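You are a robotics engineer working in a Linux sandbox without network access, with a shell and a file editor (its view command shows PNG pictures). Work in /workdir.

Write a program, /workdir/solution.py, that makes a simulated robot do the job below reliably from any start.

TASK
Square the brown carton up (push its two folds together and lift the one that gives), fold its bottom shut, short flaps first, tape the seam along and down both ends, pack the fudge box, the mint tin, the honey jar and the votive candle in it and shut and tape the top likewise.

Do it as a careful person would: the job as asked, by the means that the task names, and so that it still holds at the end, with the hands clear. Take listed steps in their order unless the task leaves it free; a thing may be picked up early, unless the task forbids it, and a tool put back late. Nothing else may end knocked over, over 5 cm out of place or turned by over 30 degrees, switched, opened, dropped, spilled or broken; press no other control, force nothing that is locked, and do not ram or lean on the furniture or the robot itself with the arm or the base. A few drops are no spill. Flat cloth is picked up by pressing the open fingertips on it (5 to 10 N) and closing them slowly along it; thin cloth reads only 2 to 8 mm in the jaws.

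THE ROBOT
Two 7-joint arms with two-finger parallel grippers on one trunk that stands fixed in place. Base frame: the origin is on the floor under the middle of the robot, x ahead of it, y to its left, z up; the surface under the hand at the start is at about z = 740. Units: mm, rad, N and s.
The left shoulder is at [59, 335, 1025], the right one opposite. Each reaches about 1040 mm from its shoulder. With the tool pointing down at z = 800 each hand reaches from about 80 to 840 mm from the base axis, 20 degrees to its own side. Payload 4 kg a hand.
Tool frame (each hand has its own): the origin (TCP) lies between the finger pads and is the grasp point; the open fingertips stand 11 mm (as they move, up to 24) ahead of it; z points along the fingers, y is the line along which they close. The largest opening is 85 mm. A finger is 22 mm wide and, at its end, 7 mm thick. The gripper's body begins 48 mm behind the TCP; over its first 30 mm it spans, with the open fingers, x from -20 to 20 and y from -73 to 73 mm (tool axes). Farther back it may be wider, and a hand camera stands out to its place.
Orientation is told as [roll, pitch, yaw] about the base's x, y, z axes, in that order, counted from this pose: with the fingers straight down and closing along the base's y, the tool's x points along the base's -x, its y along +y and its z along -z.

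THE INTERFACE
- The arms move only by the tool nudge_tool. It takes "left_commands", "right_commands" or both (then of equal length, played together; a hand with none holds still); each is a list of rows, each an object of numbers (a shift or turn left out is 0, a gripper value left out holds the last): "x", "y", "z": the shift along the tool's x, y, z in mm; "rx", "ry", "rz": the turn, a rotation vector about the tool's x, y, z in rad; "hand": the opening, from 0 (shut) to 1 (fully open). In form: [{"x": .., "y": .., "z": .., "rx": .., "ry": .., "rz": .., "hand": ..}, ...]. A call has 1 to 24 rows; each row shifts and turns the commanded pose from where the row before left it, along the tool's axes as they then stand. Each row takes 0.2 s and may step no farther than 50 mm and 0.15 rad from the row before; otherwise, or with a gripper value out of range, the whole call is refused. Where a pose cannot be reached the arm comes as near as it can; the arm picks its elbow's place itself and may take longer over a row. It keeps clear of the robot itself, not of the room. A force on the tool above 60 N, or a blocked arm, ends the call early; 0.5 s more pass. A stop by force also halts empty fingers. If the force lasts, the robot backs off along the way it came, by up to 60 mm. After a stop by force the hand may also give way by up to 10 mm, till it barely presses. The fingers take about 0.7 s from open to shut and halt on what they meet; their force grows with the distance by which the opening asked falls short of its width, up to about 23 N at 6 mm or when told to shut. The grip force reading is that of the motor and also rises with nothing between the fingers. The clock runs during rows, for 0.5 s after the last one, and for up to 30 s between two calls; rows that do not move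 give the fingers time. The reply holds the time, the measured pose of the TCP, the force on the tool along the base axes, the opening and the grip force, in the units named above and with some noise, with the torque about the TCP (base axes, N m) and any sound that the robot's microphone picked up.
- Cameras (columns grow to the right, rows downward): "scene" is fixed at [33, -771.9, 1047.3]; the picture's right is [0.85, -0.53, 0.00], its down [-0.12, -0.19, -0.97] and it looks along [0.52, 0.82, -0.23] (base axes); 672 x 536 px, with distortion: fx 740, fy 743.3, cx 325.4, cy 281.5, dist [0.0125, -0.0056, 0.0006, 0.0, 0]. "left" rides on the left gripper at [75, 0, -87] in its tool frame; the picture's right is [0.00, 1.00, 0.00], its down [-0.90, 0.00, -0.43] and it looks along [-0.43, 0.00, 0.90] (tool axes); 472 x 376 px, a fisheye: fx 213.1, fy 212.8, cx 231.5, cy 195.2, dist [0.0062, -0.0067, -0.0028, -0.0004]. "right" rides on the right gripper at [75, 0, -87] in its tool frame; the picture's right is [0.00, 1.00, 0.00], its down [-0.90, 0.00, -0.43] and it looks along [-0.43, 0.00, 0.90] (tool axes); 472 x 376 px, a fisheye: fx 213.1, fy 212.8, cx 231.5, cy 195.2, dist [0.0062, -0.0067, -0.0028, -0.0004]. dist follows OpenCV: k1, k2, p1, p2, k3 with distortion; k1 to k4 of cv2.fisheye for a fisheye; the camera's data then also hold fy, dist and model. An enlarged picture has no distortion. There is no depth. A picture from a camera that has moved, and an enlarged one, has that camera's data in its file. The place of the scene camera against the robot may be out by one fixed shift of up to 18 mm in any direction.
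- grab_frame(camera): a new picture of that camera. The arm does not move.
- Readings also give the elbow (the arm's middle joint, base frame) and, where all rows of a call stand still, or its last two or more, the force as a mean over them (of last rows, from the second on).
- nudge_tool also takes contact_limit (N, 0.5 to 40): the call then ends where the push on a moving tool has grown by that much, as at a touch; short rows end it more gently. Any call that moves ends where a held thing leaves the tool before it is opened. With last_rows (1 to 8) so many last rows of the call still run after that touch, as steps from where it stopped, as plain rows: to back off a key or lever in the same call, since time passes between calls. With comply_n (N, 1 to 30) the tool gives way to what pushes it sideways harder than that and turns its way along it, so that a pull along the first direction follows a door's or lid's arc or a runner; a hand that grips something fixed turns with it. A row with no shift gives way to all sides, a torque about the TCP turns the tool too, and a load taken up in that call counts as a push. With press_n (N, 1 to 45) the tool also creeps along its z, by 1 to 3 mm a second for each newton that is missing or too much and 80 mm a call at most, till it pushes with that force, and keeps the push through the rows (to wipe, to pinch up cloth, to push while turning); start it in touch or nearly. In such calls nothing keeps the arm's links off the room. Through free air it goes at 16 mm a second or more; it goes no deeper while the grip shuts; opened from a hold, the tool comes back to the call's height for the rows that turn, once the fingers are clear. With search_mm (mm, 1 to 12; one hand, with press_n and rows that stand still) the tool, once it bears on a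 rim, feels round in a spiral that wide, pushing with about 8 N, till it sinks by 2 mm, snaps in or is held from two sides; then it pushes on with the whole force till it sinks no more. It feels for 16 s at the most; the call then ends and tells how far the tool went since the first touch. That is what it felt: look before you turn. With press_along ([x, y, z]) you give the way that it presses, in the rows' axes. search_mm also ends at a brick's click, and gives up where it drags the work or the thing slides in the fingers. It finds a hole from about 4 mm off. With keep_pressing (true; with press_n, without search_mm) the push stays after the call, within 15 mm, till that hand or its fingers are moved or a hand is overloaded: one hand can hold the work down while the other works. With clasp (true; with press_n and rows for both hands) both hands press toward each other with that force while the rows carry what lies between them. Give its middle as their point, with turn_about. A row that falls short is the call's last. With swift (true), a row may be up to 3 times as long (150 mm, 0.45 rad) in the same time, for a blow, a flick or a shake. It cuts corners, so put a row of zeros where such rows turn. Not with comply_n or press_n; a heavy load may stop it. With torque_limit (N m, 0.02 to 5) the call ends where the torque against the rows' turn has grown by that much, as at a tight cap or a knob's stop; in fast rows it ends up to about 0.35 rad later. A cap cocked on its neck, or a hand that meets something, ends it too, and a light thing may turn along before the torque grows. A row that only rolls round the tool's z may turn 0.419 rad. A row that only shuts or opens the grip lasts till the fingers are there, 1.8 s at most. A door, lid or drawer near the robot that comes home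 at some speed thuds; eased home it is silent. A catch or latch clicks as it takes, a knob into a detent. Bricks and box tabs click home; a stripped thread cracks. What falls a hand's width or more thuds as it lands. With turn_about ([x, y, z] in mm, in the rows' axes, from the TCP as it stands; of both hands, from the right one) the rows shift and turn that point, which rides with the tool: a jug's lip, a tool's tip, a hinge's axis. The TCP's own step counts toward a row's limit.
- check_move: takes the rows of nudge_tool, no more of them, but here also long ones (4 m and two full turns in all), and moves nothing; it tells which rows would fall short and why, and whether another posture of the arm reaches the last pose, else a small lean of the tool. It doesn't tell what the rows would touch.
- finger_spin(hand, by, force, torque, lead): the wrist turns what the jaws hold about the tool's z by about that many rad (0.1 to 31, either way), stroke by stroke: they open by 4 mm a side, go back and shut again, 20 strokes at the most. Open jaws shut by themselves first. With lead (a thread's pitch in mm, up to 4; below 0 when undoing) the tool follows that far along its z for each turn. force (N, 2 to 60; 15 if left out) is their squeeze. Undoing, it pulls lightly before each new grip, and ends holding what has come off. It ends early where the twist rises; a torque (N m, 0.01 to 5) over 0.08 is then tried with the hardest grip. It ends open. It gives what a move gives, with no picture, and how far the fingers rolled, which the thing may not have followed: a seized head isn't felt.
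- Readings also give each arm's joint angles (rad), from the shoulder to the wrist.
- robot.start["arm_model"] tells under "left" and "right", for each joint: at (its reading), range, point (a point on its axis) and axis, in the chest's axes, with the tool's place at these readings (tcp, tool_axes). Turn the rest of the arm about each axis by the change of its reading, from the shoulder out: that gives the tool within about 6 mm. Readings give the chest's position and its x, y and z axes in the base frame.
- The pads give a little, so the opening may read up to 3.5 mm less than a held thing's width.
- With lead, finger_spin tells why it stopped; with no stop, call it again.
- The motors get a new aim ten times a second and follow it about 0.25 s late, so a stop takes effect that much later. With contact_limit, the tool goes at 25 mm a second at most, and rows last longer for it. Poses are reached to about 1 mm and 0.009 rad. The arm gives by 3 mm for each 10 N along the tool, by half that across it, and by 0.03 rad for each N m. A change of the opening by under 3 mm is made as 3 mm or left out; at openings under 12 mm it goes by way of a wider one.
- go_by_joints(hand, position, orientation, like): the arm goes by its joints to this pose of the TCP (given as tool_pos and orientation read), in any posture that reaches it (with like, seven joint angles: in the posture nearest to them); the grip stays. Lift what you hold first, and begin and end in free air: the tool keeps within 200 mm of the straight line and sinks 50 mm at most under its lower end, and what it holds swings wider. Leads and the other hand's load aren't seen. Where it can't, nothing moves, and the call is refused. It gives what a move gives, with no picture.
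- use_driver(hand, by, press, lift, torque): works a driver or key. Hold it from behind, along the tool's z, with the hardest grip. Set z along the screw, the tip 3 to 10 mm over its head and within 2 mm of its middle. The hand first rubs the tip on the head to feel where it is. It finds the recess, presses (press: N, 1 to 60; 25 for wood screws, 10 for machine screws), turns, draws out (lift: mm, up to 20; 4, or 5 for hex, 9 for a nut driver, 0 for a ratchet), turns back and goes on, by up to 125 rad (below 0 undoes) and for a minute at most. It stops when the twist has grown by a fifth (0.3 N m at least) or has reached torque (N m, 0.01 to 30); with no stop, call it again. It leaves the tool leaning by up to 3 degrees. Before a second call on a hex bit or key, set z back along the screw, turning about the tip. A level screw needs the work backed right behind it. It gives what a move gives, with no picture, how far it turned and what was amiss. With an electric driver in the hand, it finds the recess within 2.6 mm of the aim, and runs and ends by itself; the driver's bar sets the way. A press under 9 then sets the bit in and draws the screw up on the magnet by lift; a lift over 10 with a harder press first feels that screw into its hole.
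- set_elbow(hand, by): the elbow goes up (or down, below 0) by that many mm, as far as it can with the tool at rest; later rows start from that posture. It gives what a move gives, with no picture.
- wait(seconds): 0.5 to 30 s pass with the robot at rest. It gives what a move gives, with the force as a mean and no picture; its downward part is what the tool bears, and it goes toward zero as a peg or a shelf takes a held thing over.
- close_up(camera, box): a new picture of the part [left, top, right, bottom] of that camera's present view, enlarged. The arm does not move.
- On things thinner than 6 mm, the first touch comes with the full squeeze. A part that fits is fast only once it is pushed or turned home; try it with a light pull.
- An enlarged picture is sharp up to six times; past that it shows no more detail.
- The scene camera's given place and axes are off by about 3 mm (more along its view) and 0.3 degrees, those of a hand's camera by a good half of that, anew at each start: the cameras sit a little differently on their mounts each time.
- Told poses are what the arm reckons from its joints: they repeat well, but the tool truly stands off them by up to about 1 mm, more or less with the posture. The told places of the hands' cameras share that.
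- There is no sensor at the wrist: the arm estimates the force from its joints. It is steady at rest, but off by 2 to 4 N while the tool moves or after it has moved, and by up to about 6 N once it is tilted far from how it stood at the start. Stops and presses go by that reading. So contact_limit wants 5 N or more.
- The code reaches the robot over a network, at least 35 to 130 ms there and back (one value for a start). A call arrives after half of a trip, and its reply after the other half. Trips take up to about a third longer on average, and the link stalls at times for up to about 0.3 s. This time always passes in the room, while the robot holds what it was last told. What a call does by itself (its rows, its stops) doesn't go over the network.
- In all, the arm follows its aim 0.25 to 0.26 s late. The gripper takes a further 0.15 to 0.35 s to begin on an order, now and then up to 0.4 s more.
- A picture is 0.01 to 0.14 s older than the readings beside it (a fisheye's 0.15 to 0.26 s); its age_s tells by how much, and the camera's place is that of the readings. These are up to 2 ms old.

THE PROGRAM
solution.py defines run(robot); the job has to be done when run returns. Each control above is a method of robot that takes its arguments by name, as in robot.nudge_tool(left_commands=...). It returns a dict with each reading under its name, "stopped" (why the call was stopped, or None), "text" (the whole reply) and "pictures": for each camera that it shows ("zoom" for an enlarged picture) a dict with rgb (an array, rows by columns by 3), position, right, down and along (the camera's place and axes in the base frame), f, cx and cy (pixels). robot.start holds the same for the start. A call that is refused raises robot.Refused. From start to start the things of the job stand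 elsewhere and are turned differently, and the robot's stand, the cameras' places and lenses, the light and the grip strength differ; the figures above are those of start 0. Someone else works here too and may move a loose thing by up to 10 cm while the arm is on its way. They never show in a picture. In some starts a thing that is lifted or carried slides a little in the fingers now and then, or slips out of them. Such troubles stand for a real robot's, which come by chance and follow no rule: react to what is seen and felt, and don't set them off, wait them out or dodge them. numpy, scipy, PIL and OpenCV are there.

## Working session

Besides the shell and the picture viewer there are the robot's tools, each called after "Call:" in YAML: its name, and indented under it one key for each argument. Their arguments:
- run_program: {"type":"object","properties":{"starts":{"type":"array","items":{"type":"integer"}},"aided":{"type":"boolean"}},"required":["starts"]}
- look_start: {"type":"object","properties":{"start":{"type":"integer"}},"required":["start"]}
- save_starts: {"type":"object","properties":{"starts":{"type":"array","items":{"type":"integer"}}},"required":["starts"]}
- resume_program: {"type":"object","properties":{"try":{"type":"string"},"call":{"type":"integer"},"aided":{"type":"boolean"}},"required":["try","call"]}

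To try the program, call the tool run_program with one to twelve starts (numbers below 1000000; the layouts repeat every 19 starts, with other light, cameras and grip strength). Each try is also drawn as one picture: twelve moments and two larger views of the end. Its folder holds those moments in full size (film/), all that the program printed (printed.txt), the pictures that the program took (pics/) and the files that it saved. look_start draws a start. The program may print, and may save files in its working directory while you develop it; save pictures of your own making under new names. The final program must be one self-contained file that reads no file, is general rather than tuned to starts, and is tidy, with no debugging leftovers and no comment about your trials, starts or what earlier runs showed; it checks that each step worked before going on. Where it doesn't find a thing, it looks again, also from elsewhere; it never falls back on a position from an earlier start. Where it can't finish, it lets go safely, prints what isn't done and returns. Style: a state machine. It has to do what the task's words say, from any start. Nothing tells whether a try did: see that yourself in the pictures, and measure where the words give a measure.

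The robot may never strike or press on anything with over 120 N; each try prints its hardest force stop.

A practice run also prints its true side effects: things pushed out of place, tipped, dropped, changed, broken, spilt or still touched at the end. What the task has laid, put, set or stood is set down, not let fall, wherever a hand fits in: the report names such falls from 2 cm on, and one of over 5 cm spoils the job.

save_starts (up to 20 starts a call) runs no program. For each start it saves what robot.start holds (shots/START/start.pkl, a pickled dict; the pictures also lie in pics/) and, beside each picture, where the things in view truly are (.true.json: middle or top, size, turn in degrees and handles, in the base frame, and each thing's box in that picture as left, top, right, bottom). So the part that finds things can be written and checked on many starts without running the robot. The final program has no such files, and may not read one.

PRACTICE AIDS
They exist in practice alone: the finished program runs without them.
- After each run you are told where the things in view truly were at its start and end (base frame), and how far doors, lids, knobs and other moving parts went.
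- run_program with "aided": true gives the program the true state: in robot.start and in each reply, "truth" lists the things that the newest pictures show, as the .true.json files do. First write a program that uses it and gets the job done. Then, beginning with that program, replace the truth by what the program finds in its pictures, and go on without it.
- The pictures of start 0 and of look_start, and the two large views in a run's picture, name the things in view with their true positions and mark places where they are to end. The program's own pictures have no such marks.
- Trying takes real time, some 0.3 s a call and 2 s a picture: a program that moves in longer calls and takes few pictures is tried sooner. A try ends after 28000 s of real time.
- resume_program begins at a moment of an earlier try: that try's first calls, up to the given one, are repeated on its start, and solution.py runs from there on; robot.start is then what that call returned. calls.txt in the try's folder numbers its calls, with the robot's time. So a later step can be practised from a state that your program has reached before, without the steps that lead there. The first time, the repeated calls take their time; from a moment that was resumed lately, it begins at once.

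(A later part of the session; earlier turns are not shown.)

```bash
cd /workdir; sed -n 330,520p src/d_job.py
```

```text
        hands = self.hands
        hands.go(right=[self.gun_carried(), self.gun_grasp(42, 210), self.gun_grasp(42, 28)], spin=0.12)
        hands.go(right=[self.gun_grasp(swing) for swing in (40, 30, 20, 10, 0)], step=15)
        hands.load["right"] = None
        hands.grip("right", 55)
        hands.go(right=[self.gun_grasp(0, 300)])

    def roller_at(self, along, height, pitch):
        """The right hand's waypoint with the gun's roller there, from the middle of the seam."""
        carton, hang = self.carton, gun_axes(self.gun_hang[3])
        axes = turn(carton.n, pitch) @ np.column_stack([-Z, -carton.t, -carton.n]) @ hang.T
        return carton.at(0, along, TOP[self.end] + height) - axes @ (self.gun_hang[:3] + hang @ GUN_ROLLER), axes

    def measure_gun(self):
        """See with the left camera how the gun hangs in the right hand."""
        hands, carton = self.hands, self.carton
        self.gun_hang = vec(*GUN_HANG)
        pose = self.roller_at(-250, TABLE + 130 - TOP[self.end], 0)
        middle = carton.at(0, -200, TABLE + 250)
        for rise in (30, 45):
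            back = carton.t * cos(rise) + Z * sin(rise)
            hands.go([(middle + back * 200 - carton.n * CAMERA_OUT, frame(-back, carton.n), FULL_OPENING)],
                     [raised(pose, 60), pose], spin=0.12)
            result = fit(hands.look("left"), held_gun_shape(*hands.pose("right")), GUN_HANG, (15, 1, 15, 8),
                         (25, 18, 12, 8, 5, 4, 3))
            if result.support > 0.5:
                self.gun_hang = result.values
                hands.true_up()
                return
        raise Setback("the gun is not seen in the hand")

    def holding_flaps(self, along, height, opening):
        """The left hand's waypoint with a finger on either side of the seam."""
        carton = self.carton
        return tip_at(carton.at(0, along, TOP[self.end] + height),
                      frame(-Z * cos(20) - carton.t * sin(20), -carton.t), opening)

    def bracing(self, height):
        """The left hand's waypoint on the far flap, out of the way of the gun."""
        carton, things, poses = self.carton, Obstacles(self.surroundings()), []
        for azimuth in (45, 40, 35, 30, 25):
            axes = frame(-(carton.t * cos(azimuth) + carton.n * sin(azimuth)) * cos(33) - Z * sin(33), Z)
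            poses.append(tip_at(carton.at(55, 55, TOP[self.end] - 13) + axes[:, 0] * 10, axes))
        best = min(poses, key=lambda pose: lack(things.room(*pose), 10)
                   + lack(WRIST_REACH, self.hands.arms["left"].stretch(*pose)))
        return raised(best, height + 13)

    def lay_tape(self):
        """Roll the tape up the right end, along the seam and down the left end, and cut it."""
        hands, edge = self.hands, HALF_LENGTH

        def roll(rows, **options):
            hands.go(right=[self.roller_at(*row) for row in rows], **options)
        hands.go([self.holding_flaps(30, 150, 75), self.holding_flaps(0, 85, 75)],
                 [self.roller_at(-200, 40, 30), self.roller_at(-160, -40, 56)], spin=0.12)
        hands.true_up()
        hands.go([self.holding_flaps(0, height, opening) for height, opening in (
            (50, 75), (42, 62), (42, 62), (28, 62), (28, 44), (28, 44), (28, 44), (12, 44),
            (12, 26), (12, 26), (12, 26), (-10, 26))], step=8)
        roll([(-134, -40, 56)], step=20)
        roll([(-120, -40, 56)], step=5)
        roll([(-120, -4, 56)], step=8)
        roll([(-edge - 7 * cos(a), 7 * sin(a), pitch) for a, pitch in ((30, 50), (60, 42), (90, 30))]
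             + [(-90, 6, 25), (-60, 6, 20)], step=12, spin=0.1)
        hands.go([self.holding_flaps(0, 25, 40), self.holding_flaps(50, 60, 40), self.bracing(60), self.bracing(10)])
        hands.go([self.bracing(-13)], step=6)
        roll([(0, 6, 15), (50, 7, 10), (80, 8, 5), (105, 9, -10)], step=14)
        roll([(113, 10, -25)] + [(edge + 12 * sin(a), 12 * cos(a), pitch)
                                 for a, pitch in ((30, -35), (60, -42), (90, -48))], step=15, spin=0.1)
        roll([(116, -8, -50), (112, -14, -50), (110, -24, -50)], step=6)
        roll([(110, -50, -50)], step=6)
        roll([(120, -50, -46), (126, -50, -36), (134, -50, -26)], step=10, spin=0.08)
        roll([(170, -30, -26), (170, 60, -10), (-100, 120, 10)])
        hands.go([self.bracing(60)])

    def tape(self):
        """Tape the seam with the gun and lay the gun back where it was."""
        self.take_gun()
        self.measure_gun()
        self.lay_tape()
        self.return_gun()
        return "check_tape"

    def check_tape(self):
        self.locate(roof_form(self.end, 90.0))
        self.tick(f"tape the {self.end}")
        return "turn_over" if self.end == "bottom" else "finish"

    # ------------------------------------------------------------ packing

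    def grip_height(self, good):
        """How high over a good's foot the TCP holds it."""
        return max(good.height - 28, 4) + (4 if good.length else 0) + finger_length(good.width)

    def pick_pose(self, good, yaw):
        return self.goods[good.name].at(0, 0, TABLE + self.grip_height(good)), frame(-Z, heading(yaw))

    def place_pose(self, good):
        """The pose that has the good on the carton's floor."""
        carton, (across, along) = self.carton, good.slot
        camera = -np.sign(along) * carton.t
        axes = turn(carton.t, -good.tilt) @ frame(-Z * cos(good.lean) - camera * sin(good.lean), camera)
        slant = max(abs(good.tilt), good.lean)
        height = self.grip_height(good) * cos(slant) + good.width / 2 * sin(slant)
        return carton.at(across, along, TABLE + 1.5 * BOARD + height), axes

    def choose_grasp(self, good):
        """The hand and the yaw with the most room about the good, within that arm's reach."""
        things = Obstacles(self.surroundings(good) + open_shape("top")(*self.carton.values))
        place, options = self.goods[good.name], []
        for hand in HANDS:
            arm = self.hands.arms[hand]
            for yaw in (place.yaw, place.yaw + 180) if good.length else range(0, 360, 15):
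                pose = self.pick_pose(good, yaw)
                room = min(things.room(*raised(pose, z), good.width + 22) for z in (0, 40, 80, 120))
                far = max(arm.stretch(*raised(p, z)) for p in (pose, self.place_pose(good)) for z in (0, 200))
                ease = unit((pose[0] - arm.shoulder)[:2]) @ heading(yaw)[:2]
                options.append((min(room, 15) - 2 * lack(WRIST_REACH - 25, far) + 4 * ease + SIDE[hand], hand, yaw))
        return max(options)[1:]

    def pick(self, good):
        """Take the good from the table; gives the hand that holds it."""
        hands, hand = self.hands, None
        for lift in (100, 100, 220, 100, 100):
            last, (hand, yaw) = hand, self.choose_grasp(good)
            pose = (*self.pick_pose(good, yaw), FULL_OPENING)
            if hand != last:
                other = HANDS[hand == "left"]
                hands.go(**{other: [hands.shifted(other, Z * lack(hands.aim[other][0][2], TABLE + 250)), self.aside(other)]})
            hands.go(**{hand: [hands.shifted(hand, Z * lack(hands.aim[hand][0][2], TABLE + 230)),
                               raised(pose, 220), raised(pose, lift)]})
            before = self.goods[good.name]
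            place = find_good(hands.look(hand), good, before, 170)
            if place:
                self.goods[good.name] = place
                if good.length:
                    yaw += wrap(place.yaw - yaw, 180)
                if lift == 100 and place.distance(before) < 15 and abs(wrap(place.yaw - before.yaw, 180)) < 15:
                    break
        else:
            raise Setback(f"the {good.name} is not found")
        hands.true_up()
        pose = self.pick_pose(good, yaw)
        hands.go(**{hand: [(*raised(pose, 45), good.width + 22)]})
        if not hands.go(**{hand: [pose]}, touch=10):
            raise Setback(f"the fingers met something at the {good.name}")
        hands.grip(hand, 0)
        if abs(hands.opening(hand) - good.width) > 5:
            raise Setback(f"the fingers did not shut on the {good.name}")
        hands.load[hand] = good.name
        hands.go(**{hand: [raised(pose, 40), raised(pose, 225)]}, step=35)
        return hand

    def aside(self, hand):
        """Where a hand waits while the other one packs."""
        return vec(330, SIDE[hand] * 560, SAFE_LEVEL), frame(-Z, X), FULL_OPENING

    def pack(self):
        """Put the next good into the carton."""
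        hands = self.hands
        good = next((good for good in GOODS if "pack the " + good.name not in self.done), None)
        if not good:
            return "fold_short"
        hand = self.pick(good)
        hands.go(**{hand: [raised(self.place_pose(good), 235)]}, step=40)
        result = find_carton(hands.look(hand), open_form("top"), self.carton, 150)
        if not result:
            raise Setback("the open carton is not seen")
        self.carton = Place(*result.values[:2], wrap(result.values[2], 180))
        hands.true_up()
        pose = self.place_pose(good)
        hands.go(**{hand: [raised(pose, 190)]})
        if not hands.go(**{hand: [raised(pose, 1)]}, touch=9) and hands.aim[hand][0][2] > pose[0][2] + 12:
            raise Setback(f"the {good.name} met something on its way into the carton")
        hands.load[hand] = None
        hands.grip(hand, good.width + 8)
        hands.go(**{hand: [raised(pose, 50), raised(pose, 235)]}, step=30)
        del self.goods[good.name]
        hands.look(hand)
        self.tick("pack the " + good.name)
        return "pack"

    def finish(self):
        self.hands.both([[self.parked(hand) for hand in HANDS]])
        return None


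def run(robot):
    Job(robot).run()
```

```bash
cd /workdir; cat dev/b.py; cat dev/dbg.py; cat dev/last.sh; cat dev/mont.py; cat dev/layouts.py; cat dev/tv.py; ls runs | tail -5; ls runs/046_start0 | head -50
```

```text
import sys,base64,glob
# b.py [stop=state:end] [from=run:call] [final]
o=dict(a.split('=') if '=' in a else (a,1) for a in sys.argv[1:])
src=''.join(open(f).read() for f in sorted(glob.glob('/workdir/src/*.py')))
if 'final' not in o:
    blob,call=None,0
    if 'from' in o:
        r,c=o['from'].split(':'); call=int(c); f=glob.glob('/workdir/runs/%03d_*/ck_%03d_*.pkl'%(int(r),call))[-1]; print('resume',f.split('/')[-2:],call)
        blob=base64.b64encode(open(f,'rb').read()).decode()
    src+='\nBLOB=%r\nCALL=%d\nSTOP=%r\nDRAW=True\nTRUTH=True\n'%(blob,call,o.get('stop'))+open('/workdir/dev/dbg.py').read()
    if 'x' in o: src+=open('/workdir/dev/'+o['x']).read()
open('/workdir/solution.py','w').write(src); compile(src,'solution.py','exec')

# ======== development harness (not part of the solution)
import pickle, base64, traceback
np.set_printoptions(precision=1, suppress=True, linewidth=200)
_F=[]
def log(*a):
    if not _F: _F.append(open('log.txt','w'))
    print(*a,file=_F[0],flush=True)
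class _Spy:
    def __init__(s,r): s.r=r; s.start=r.start; s.Refused=r.Refused; s.n=CALL; s.last=r.start; s.job=None
    def __getattr__(s,name):
        def f(**kw):
            s.n+=1; r=getattr(s.r,name)(**kw); s.last=r
            if name!='grab_frame': s.line(name,r,kw)
            else: s.seen(r,kw['camera'])
            return r
        return f
    def things(s,r):
        t=r.get('truth') or []; t=t['things'] if isinstance(t,dict) else t
        return {x['name'].replace('brown carton ','').replace(' flap',''):x for x in t}
    def carton(s,T):
        c=T.get('brown carton')
        if not c: return ''
        out=''
        if 'left wall' in T and 'right wall' in T:
            m=(np.array(T['left wall']['centre'])+T['right wall']['centre'])/2; out='C(%.0f %.0f %.0f)'%tuple(m)
        out+=' y%d t%d '%(c['yaw']+90,c['tilt'])
        e=s.job.end[0]
        return out+' '.join('%s=%d'%(''.join(w[0] for w in n.split()),x['now']) for n,x in sorted(T.items()) if 'now' in x and (n=='right wall' or n.split()[1][0]==e and abs(x['now'])>=1))
    def line(s,name,r,kw):
        fr=[f for f in traceback.extract_stack() if f.name in vars(Job) and f.name not in('run','step')]
        H=s.job.hands; out=''
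        for h in HANDS:
            if h+'_commands' in kw:
                out+=' %s F[%.0f %.0f %.0f] e[%.0f %.0f %.0f] g%.0f q[%s]'%(h[0].upper(),*(np.array(r[h+'_ft_force'])-H.zero[h]),*(np.array(r[h+'_tool_pos'])-H.aim[h][0]),r[h+'_width'],' '.join('%.1f'%v for v in r[h+'_joint angles']))
        txt=[l for l in r['text'].split('\n') if not l.startswith(('time_s','left_','right_','chest','left joints','right joints','stops so far'))]
        if out or txt: log(' #%d t%.0f %s:%d'%(s.n,r['time_s'],fr[-1].name if fr else '',fr[-1].lineno if fr else 0),out,s.carton(s.things(r)) if TRUTH else '',*['\n    TXT '+t[:300] for t in txt])
    def seen(s,r,cam): s.T=s.things(r); log(' #%d pic %s'%(s.n,cam),s.carton(s.T))
_fit=fit
def fit(views,shape,values,*a,**k):
    r=_fit(views,shape,values,*a,**k); nm=shape.__qualname__.split('.')[0]
    log('   fit',nm,r.values,'s%.2f'%r.support,'d',r.doubt)
    if DRAW:
        for v in views:
            im=(v.picture['rgb']*(0.6+0.4*v.layers['seen'][...,None])).astype(np.uint8); im=cv2.resize(im,None,fx=1.5,fy=1.5); ps=shape(*r.values)
            for (pts,_),(i,j,sh,n) in zip(ps,silhouette(v,ps)):
                for u,w in v.project(pts[i]*(1-sh)+pts[j]*sh): cv2.circle(im,(int((u+.5)*1.5),int((w+.5)*1.5)),0,(255,0,255),1)
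            _N[0]+=1; cv2.imwrite('fit_%03d_%s.jpg'%(_N[0],nm),im[...,::-1])
    return r
_N=[0]
_look=Hands.look
def _lk(self,*hs):
    V=_look(self,*hs)
    for h,v in zip(hs,V): pickle.dump((dict(v.picture),self.table[h],*self.pose(h),self.opening(h),{x:self.pose(x) for x in HANDS},getattr(self.robot,'T',None)),open('v_%03d_%s.pkl'%(self.robot.n,h),'wb'))
    return V
Hands.look=_lk
def run(robot):
    spy=_Spy(robot); job=spy.job=Job(spy)
    first=[None]
    if BLOB:
        d=pickle.loads(base64.b64decode(BLOB)); first[0]=d.pop('_state'); h=d.pop('_hands')
        dec=lambda v:Place(*v[1]) if isinstance(v,tuple) and v and isinstance(v[0],str) and v[0]=='P' else {k:dec(x) for k,x in v.items()} if isinstance(v,dict) else v
        job.__dict__.update(dec(d)); job.hands.table=h['table']; job.hands.load=h['load']
    step=job.step
    def st(state):
        if first[0]: state,first[0]=first[0],None
        enc=lambda v:('P',v.values) if isinstance(v,Place) else {k:enc(x) for k,x in v.items()} if isinstance(v,dict) else v
        d=enc({k:v for k,v in job.__dict__.items() if k not in('robot','hands','step')}); d['_state']=state; d['_hands']=dict(table=job.hands.table,load=job.hands.load)
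        pickle.dump(d,open('ck_%03d_%s.pkl'%(spy.n,state),'wb'))
        log('STATE',state,job.end,'call',spy.n,'carton',np.array(job.carton.values),'station',job.station and np.array(job.station.values))
        if STOP==state+':'+job.end: return None
        try: return step(state)
        except Exception as e: log('SETBACK',repr(e)); raise
    job.step=st
    job.run()
#!/bin/bash
ls -d /workdir/runs/* | sort -V | tail -${1:-1} | head -1
import sys
from PIL import Image, ImageDraw
# usage: mont.py out cols maxw files...
out=sys.argv[1]; cols=int(sys.argv[2]); w=int(sys.argv[3]); fs=sys.argv[4:]
ims=[Image.open(f).convert('RGB') for f in fs]
ims=[im.resize((w,int(im.size[1]*w/im.size[0])),Image.LANCZOS) for im in ims]
rows=[ims[i:i+cols] for i in range(0,len(ims),cols)]
hs=[max(i.size[1] for i in r) for r in rows]
o=Image.new('RGB',(w*cols,sum(hs))); y=0; k=0
d=ImageDraw.Draw(o)
for r,h in zip(rows,hs):
    for j,im in enumerate(r):
        o.paste(im,(j*w,y)); d.text((j*w+3,y+3),fs[k].split('/')[-1],fill=(255,255,0)); k+=1
    y+=h
o.save(out)
import json,glob,numpy as np
def things(k):
    T={}
    for f in glob.glob('/workdir/shots/%d/pics/*.true.json'%k):
        d=json.load(open(f)); d=d['things'] if isinstance(d,dict) else d
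        for x in d: T[x['name']]=x
    return T
if __name__=='__main__':
    import cv2
    W=[]
    for k in range(19):
        T=things(k); im=np.full((330,390,3),255,np.uint8); sc=0.25
        P=lambda p:(int(195-(p[1]+100)*sc),int(320-p[0]*sc))
        def box(c,L,Wd,yaw,col):
            a=np.radians(yaw); e=np.array([np.cos(a),np.sin(a)]); f=np.array([-e[1],e[0]]); c=np.array(c[:2])
            cv2.polylines(im,[np.array([P(c+e*L/2*i+f*Wd/2*j) for i,j in((1,1),(1,-1),(-1,-1),(-1,1))])],True,col,1)
        for n,x in T.items():
            if n=='brown carton':
                a=np.radians(x['yaw']); box(np.array(x['centre'][:2])+75*np.array([np.cos(a),np.sin(a)]),370,251,x['yaw'],(0,80,160))
                cv2.line(im,P((x['centre'][0]-180,600)),P((x['centre'][0]-180,-800)),(200,200,200),1)
            elif 'brown carton' not in n and 'size' in x:
                box(x['centre'],x['size'][0],x['size'][1],x['yaw'],(0,140,0) if 'gun' in n else (200,0,0) if 'leaf' in n else (0,0,200) if n.split()[0] in('fudge','mint','honey','votive') else (0,0,0))
        box((430,-170),157,227,0,(255,0,255))
        for y in(335,-335): cv2.circle(im,P((59,y)),10,(0,0,0),1)
        cv2.putText(im,str(k),(5,20),0,.6,(0,0,0)); W.append(im[60:])
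        cv2.putText(W[-1],str(k),(5,20),0,.6,(0,0,0))
        print(k,{n.replace('brown ','').replace('green tape ',''):(x['centre'][:2],x['yaw']) for n,x in T.items() if n in('brown carton','green tape gun','leaflet')})
    W.append(W[0]*0+255)
    cv2.imwrite('/workdir/pics/m.png',np.vstack([np.hstack(W[i:i+4]) for i in range(0,20,4)]))
import sys,pickle,time
sys.path.insert(0,'/workdir/dev')
exec(open('/workdir/src/a_base.py').read()+open('/workdir/src/b_vision.py').read())
from layouts import things
from PIL import Image
np.set_printoptions(precision=1,suppress=True,linewidth=200)
def rpy(o): return Rotation.from_euler('xyz',o).as_matrix()@np.diag([-1.,1,-1])
def startviews(k):
    s=pickle.load(open('/workdir/shots/%d/start.pkl'%k,'rb'))
    return [View(s['pictures'][h],table_colour(s['pictures'][h]['rgb']),np.array(s[h+'_tool_pos']),rpy(s[h+'_orientation']),s[h+'_width']) for h in HANDS]
def draw(view,parts=(),scale=2):
    im=(view.picture['rgb']*(0.5+0.5*view.layers['seen'][...,None])).astype(np.uint8); im=cv2.resize(im,None,fx=scale,fy=scale,interpolation=cv2.INTER_CUBIC)
    for ps in parts:
        for (pts,_),(a,b,s,n) in zip(ps,silhouette(view,ps)):
            for u,v in view.project(pts[a]*(1-s)+pts[b]*s): cv2.circle(im,(int((u+.5)*scale),int((v+.5)*scale)),0,(255,0,255),1)
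    return im
if __name__=='__main__':
    W=[]
    for k in range(19):
        V=startviews(k); T=things(k); t0=time.time(); out='%2d'%k; P=[]
        f=find_carton(V,flat_shape,HALF_TUBE,FLAT_HALF_LENGTH,752,vec(450,-150),300)
        c=T['brown carton']; o=Place(*c['centre'][:2],c['yaw']+90)
        if f: out+=' flat %s %.1f s%.2f side %d'%(o.local(vec(*f.values[:2],0))[:2]+[0,75],f.values[2]-o.yaw,f.support,slot_side(V,Place(*f.values))); P.append(flat_shape(*f.values))
        g=find_gun(V,vec(480,-450),350)
        if g: P.append(gun_shape(*g.values))
        if 'green tape gun' in T and g: c=T['green tape gun']; o=Place(*c['centre'][:2],c['yaw']); out+=' gun %s %.1f'%(o.local(g.foot)[:2],g.yaw-o.yaw)
        else: out+=' gun@%s'%(g and np.array(g.values))
        l=find_leaflet(V,vec(680,-150),250)
        if l: P.append(leaflet_shape(*l.values))
        if 'leaflet' in T and l: c=T['leaflet']; o=Place(*c['centre'][:2],c['yaw']+90); out+=' leaf %s %.0f'%(o.local(l.foot)[:2],l.yaw-o.yaw)
        else: out+=' leaf@%s'%(l and np.array(l.values))
        for gd in GOODS:
            p=find_good(V,gd,vec(470,100),380); c=T[gd.name]
            out+=' %s %s'%(gd.name[0],p and (p.foot[:2]-c['centre'][:2]))
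            if p: P.append(good_shape(gd)(*p.values))
        print(out,'%.1fs'%(time.time()-t0))
        if k in(2,9,13): W.append(np.hstack([draw(v,P,1.7) for v in V]))
    Image.fromarray(np.vstack(W[:2])).save('/workdir/pics/m.png')
042_start0
043_start0
044_start0
045_start0
046_start0
calls.txt
ck_000_survey.pkl
ck_004_square_up.pkl
ck_016_stand_up.pkl
ck_024_fold_short.pkl
ck_032_fold_long.pkl
ck_043_tape.pkl
film
film.png
fit_001_flat_shape.jpg
fit_002_flat_shape.jpg
fit_003_flat_shape.jpg
fit_004_gun_shape.jpg
fit_005_good_shape.jpg
fit_006_good_shape.jpg
fit_007_good_shape.jpg
fit_008_good_shape.jpg
fit_009_flat_shape.jpg
fit_010_flat_shape.jpg
fit_011_tube_shape.jpg
fit_012_open_shape.jpg
fit_013_roof_shape.jpg
fit_014_roof_shape.jpg
log.txt
pics
printed.txt
solution.py
v_004_left.pkl
v_004_right.pkl
v_008_left.pkl
v_008_right.pkl
v_019_right.pkl
v_027_right.pkl
v_035_right.pkl
v_043_right.pkl
```

```bash
cd /workdir; python3 dev/b.py from=46:43; cat dev/st.py
```

```text
resume ['046_start0', 'ck_043_tape.pkl'] 43
def locate(b,cam='scene'):
    T=b.truth(cam); f=np.array(T['brown carton']['centre'],float); l,r=[np.array(T[n]['centre'],float) for n in ('left wall','right wall')]
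    c=(l+r)/2; e=l-r; e[2]=0; e1=unit(e); e1*=np.sign(e1[1]); log('locate',c,e1); return c,e1
def up(w,z): return (w[0]+Z*z,)+tuple(w[1:])
def pair(b,ws,**k): b.must(left=[w[0] for w in ws],right=[w[1] for w in ws],**k)
def stand_up(b,c,e1,c2,f1):
    e2=np.cross(e1,Z); off=-e2*32+Z*42; cam=e2*cosd(55)+Z*sind(55)
    def C(c,gap,Q=np.eye(3)): return [(c+Q@(off+s*e1*(113.5+gap+tip(0))),Q@frame(-s*e1,cam),0) for s in (1,-1)]
    pair(b,[C(c+Z*70,50),C(c,30)]); b.st('beside','scene',q=True)
    pair(b,[C(c,4),C(c,-5)],step=9); b.st('clasp')
    yaw=math.degrees(math.atan2(np.cross(e1,f1)[2],e1@f1))
    def at(a):
        p=c+(c2-c)*a/90; p[2]=752+78.5*cosd(a)+125.5*sind(a)+10
        return C(p,-5,rot(Z,yaw*a/90)@rot(e1,a))
    pair(b,[at(a) for a in np.linspace(0,90,13)],step=25); b.st('turned','scene',q=True)
    Q=rot(Z,yaw)@rot(e1,90); c2=A(c2[0],c2[1],865.5)
    pair(b,[C(c2,-5,Q)],step=8); b.st('down')
    pair(b,[C(c2,5,Q),C(c2,35,Q)],step=12); b.st('released')
def short_flaps(b,h,e1,top=140):
    def F(s,a,r=52,extra=0):
        inw=-s*e1; R=frame(-Z+inw*0.2*min(1,a/60),-inw)
        d=Z*cosd(a)+inw*sind(a); n=-inw*cosd(a)+Z*sind(a)
        p=h-inw*110+d*r+n*(3.5+extra)+R[:,0]*10*np.clip((80-a)/12,-1,1)
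        return (p-R[:,2]*tip(0),R,0)
    both=lambda *a,z=0:[up(F(s,*a),z) for s in (1,-1)]
    pair(b,[both(0,52,40,z=60),both(0,52,10)]); b.st('at short','scene',q=True)
    pair(b,[both(a) for a in np.linspace(0,top,13)],step=14); b.st('short','scene')
    b.call('wait',seconds=4)
    pair(b,[both(a) for a in np.linspace(top,70,6)[1:]]+[both(70,z=80)]); b.st('short rest')
def long_flaps(b,h,e1):
    e2=np.cross(e1,Z)
    def F(s,a,r=56,extra=0):
        inw=-s*e2; R=frame(rot(e1,s*10*min(1,a/45))@rot(e2,-s*30)@-Z,-inw)
        d=Z*cosd(a)+inw*sind(a); n=-inw*cosd(a)+Z*sind(a)
        p=h+s*e1*16-inw*75+d*r+n*(3.5+extra)+R[:,0]*10*np.clip((80-a)/12,-1,1)
        return (p-R[:,2]*tip(0)+Z*3.5*sind(a),R,0)
    both=lambda *a,z=0:[up(F(s,*a),z) for s in (1,-1)]
    pair(b,[both(0,56,25,z=70),both(0,56,10)]); b.st('at long','scene',q=True)
    pair(b,[both(a) for a in np.linspace(0,97,10)],step=12); b.st('long','scene')
    b.call('wait',seconds=4)
    pair(b,[both(a) for a in (80,65,50,35)]+[both(35,56,20,z=50)]); b.st('long rest')
def gunpose(b,s,z,psi,dx=0):
    t=b.e1; n=np.cross(t,Z); G=rot(n,psi)@np.column_stack([-Z,-t,-n]); R=G@b.Gt.T
    return (b.top+t*s+Z*z+n*dx-R@b.rt,R)
def rep(b,tag,cam=None):
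    T=b.st(tag,cam); g=T.get('green tape gun'); p,R=b.pose('right')
    if g: log('      gun',R.T@(np.array(g['centre'])-p),R.T@(np.array(g['handles'][0])-p),g['tilt'],b.last['right_ft_torque'])
    return T
def zoom(b,P,r=90,cam='scene'):
    c=b.r.start['pictures']['scene'] if False else None
    d=np.asarray(P,float)-A(33,-771.9,1047.3); ri,dn,al=A(.846,-.533,0),A(-.123,-.195,-.973),A(.519,.823,-.23)
    u,v=325+740*(d@ri)/(d@al),281+743*(d@dn)/(d@al)
    b.call('close_up',camera='scene',box=[int(u-r),int(v-r*.8),int(u+r),int(v+r*.8)])
def hold(b,s,z,w,lean=20):
    Rl=frame(-Z*cosd(lean)-b.e1*sind(lean),-b.e1)
    return (b.top+b.e1*s+Z*z-Rl[:,2]*tip(w),Rl,w/85)
def calib(b,cam='right'):
    g=b.truth(cam)['green tape gun']; p,R=b.pose('right')
    c=R.T@(np.array(g['centre'])-p); h=R.T@(np.array(g['handles'][0])-p)
    u=unit((c-h)*A(1,0,1)); b.Gt=np.column_stack([u,Y,np.cross(u,Y)]); b.rt=c+141*u-50*Y
    log('calib',c,h,math.degrees(math.atan2(u[2],-u[0])),b.rt)
def roof(b,s,depth=-10):
    b.must(left=[hold(b,s,80,62),hold(b,s,42,62)])
    b.must(left=[hold(b,s,28,62),hold(b,s,28,44),hold(b,s,28,44),hold(b,s,28,44),hold(b,s,12,44),hold(b,s,12,26),hold(b,s,12,26),hold(b,s,12,26),hold(b,s,depth,26)],step=8); b.st('roof')
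def flip(b,c,e1,pitch=22):
    e2=np.cross(e1,Z)
    def C(z,gap,a,p):
        out=[]
        for s in (1,-1):
            d=-s*e1*cosd(p)-Z*sind(p); upd=-s*e1*sind(p)+Z*cosd(p)
            P=A(c[0],c[1],z)+s*e1*(113.5+gap)+7*(Z-upd)
            out.append((P-d*tip(0),frame(d,rot(e1,a)@e2),0))
        return out
    pair(b,[C(960,70,0,pitch),C(832,30,0,pitch)]); b.st('beside','scene',q=True)
    pair(b,[C(832,4,0,pitch),C(832,-6,0,pitch)],step=9); b.st('clasp')
    pair(b,[C(880,-6,0,pitch),C(925,-6,0,0)],step=15,ang=0.08); b.st('level','scene',q=True)
    pair(b,[C(925,-6,a,0) for a in (45,90)]); b.st('90','scene',q=True)
    pair(b,[C(925,-6,a,0) for a in (135,180)]); b.st('180','scene',q=True)
    pair(b,[C(870,-6,180,pitch),C(840,-6,180,pitch)],step=15,ang=0.08); b.st('low','scene')
    pair(b,[C(826,-6,180,pitch)],step=5); b.st('down')
    pair(b,[C(828,8,180,pitch),C(835,35,180,pitch)],step=12); b.st('released','scene')
    pair(b,[C(980,70,180,pitch)])
```

View /workdir/start0/pics/000_scene.png

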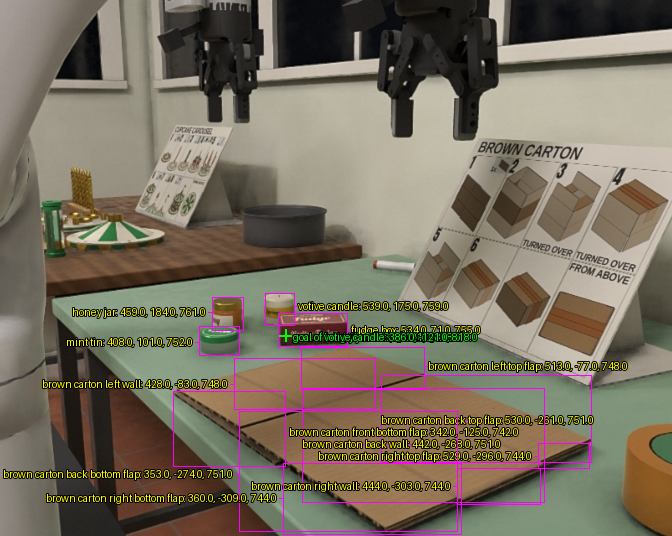

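Call:
resume_program:
  try: "046_start0"
  call: 43
  aided: true

```text
start 0: the program ran to its end; ended at 334 s after 113 calls; force stops 0; side effects: none; picture: runs/047_start0/film.png
truly, at the start (base frame, mm): brown carton middle [431.0, -118.0, 742.0], turned -86.0 degrees; fudge box middle [534.0, 71.0, 755.0], turned -25.0 degrees; brown carton inside top [386.0, -121.0, 818.0], turned -86.0 degrees; mint tin middle [408.0, 101.0, 752.0], turned 139.0 degrees; honey jar middle [459.0, 184.0, 761.0], turned -97.0 degrees; votive candle middle [539.0, 175.0, 759.0], turned -90.0 degrees; brown carton back top flap middle [530.0, -261.0, 751.0], turned to 0.0 degrees (shut 90.0, open 0.0); brown carton back wall middle [442.0, -268.0, 751.0], turned to 178.0 degrees (shut 90.0, open 0.0); brown carton right top flap middle [529.0, -296.0, 744.0], turned to -0.0 degrees (shut 90.0, open 0.0); brown carton right wall middle [444.0, -303.0, 744.0], turned to 2.0 degrees (shut 90.0, open 0.0); brown carton front top flap middle [519.0, -112.0, 742.0], turned to 0.0 degrees (shut 90.0, open 0.0); brown carton left top flap middle [513.0, -77.0, 748.0], turned to 0.0 degrees (shut 90.0, open 0.0); brown carton left wall middle [428.0, -83.0, 748.0], turned to 2.0 degrees (shut 90.0, open 0.0); brown carton back bottom flap middle [353.0, -274.0, 751.0], turned to 0.0 degrees (shut 90.0, open 0.0); brown carton right bottom flap middle [360.0, -309.0, 744.0], turned to -0.0 degrees (shut 90.0, open 0.0); brown carton front bottom flap middle [342.0, -125.0, 742.0], turned to 0.0 degrees (shut 90.0, open 0.0)
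truly, at the end (base frame, mm): brown carton middle [521.0, -199.0, 792.0], turned -93.0 degrees; fudge box middle [410.0, -186.0, 761.0], turned -90.0 degrees; honey jar middle [484.0, -177.0, 767.0], turned -167.0 degrees; votive candle middle [559.0, 116.0, 759.0], turned -87.0 degrees; brown carton left wall middle [449.0, -87.0, 792.0], turned to 87.4 degrees (shut 90.0, open 0.0); brown carton left top flap middle [449.0, -87.0, 877.0], turned to -0.0 degrees (shut 90.0, open 0.0); brown carton left bottom flap middle [449.0, -125.0, 746.0], turned to 89.9 degrees (shut 90.0, open 0.0); brown carton right top flap middle [439.0, -311.0, 877.0], turned to -0.0 degrees (shut 90.0, open 0.0); leaflet middle [821.0, -63.0, 873.0], turned -97.0 degrees; green tape gun middle [528.0, -510.0, 769.0], turned 36.0 degrees; brown carton right wall middle [439.0, -311.0, 792.0], turned to 87.4 degrees (shut 90.0, open 0.0); brown carton front top flap middle [522.0, -199.0, 881.0], turned to -1.4 degrees (shut 90.0, open 0.0); brown carton back bottom flap middle [405.0, -200.0, 742.0], turned to 90.2 degrees (shut 90.0, open 0.0); brown carton back top flap middle [367.0, -199.0, 881.0], turned to 0.5 degrees (shut 90.0, open 0.0); brown carton back wall middle [367.0, -199.0, 792.0], turned to 92.6 degrees (shut 90.0, open 0.0); marker pen middle [920.0, 350.0, 749.0], turned -58.0 degrees
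truly, parts that move: brown carton back top flap turns from 90 (shut) to 0 (open) degrees: 0 at the start, 0 to 2.4 on the way, 0.5 at the end; brown carton back wall turns from 90 (shut) to 0 (open) degrees: 178 at the start, 45 to 178 on the way, 92.6 at the end; brown carton right top flap turns from 90 (shut) to 0 (open) degrees: -0 at the start, -0 to -0 on the way, -0 at the end; brown carton right wall turns from 90 (shut) to 0 (open) degrees: 2 at the start, 2 to 135 on the way, 87.4 at the end; brown carton front top flap turns from 90 (shut) to 0 (open) degrees: 0 at the start, -1.5 to 1.3 on the way, -1.4 at the end; brown carton left top flap turns from 90 (shut) to 0 (open) degrees: 0 at the start, 0 to 0 on the way, -0 at the end; brown carton left wall turns from 90 (shut) to 0 (open) degrees: 2 at the start, 2 to 135 on the way, 87.4 at the end; brown carton back bottom flap turns from 90 (shut) to 0 (open) degrees: 0 at the start, 0 to 90.4 on the way, 90.2 at the end
pack (top): the fingers did not shut on the votive candle
Not done: pack the votive candle, fold the top shut, tape the top
```

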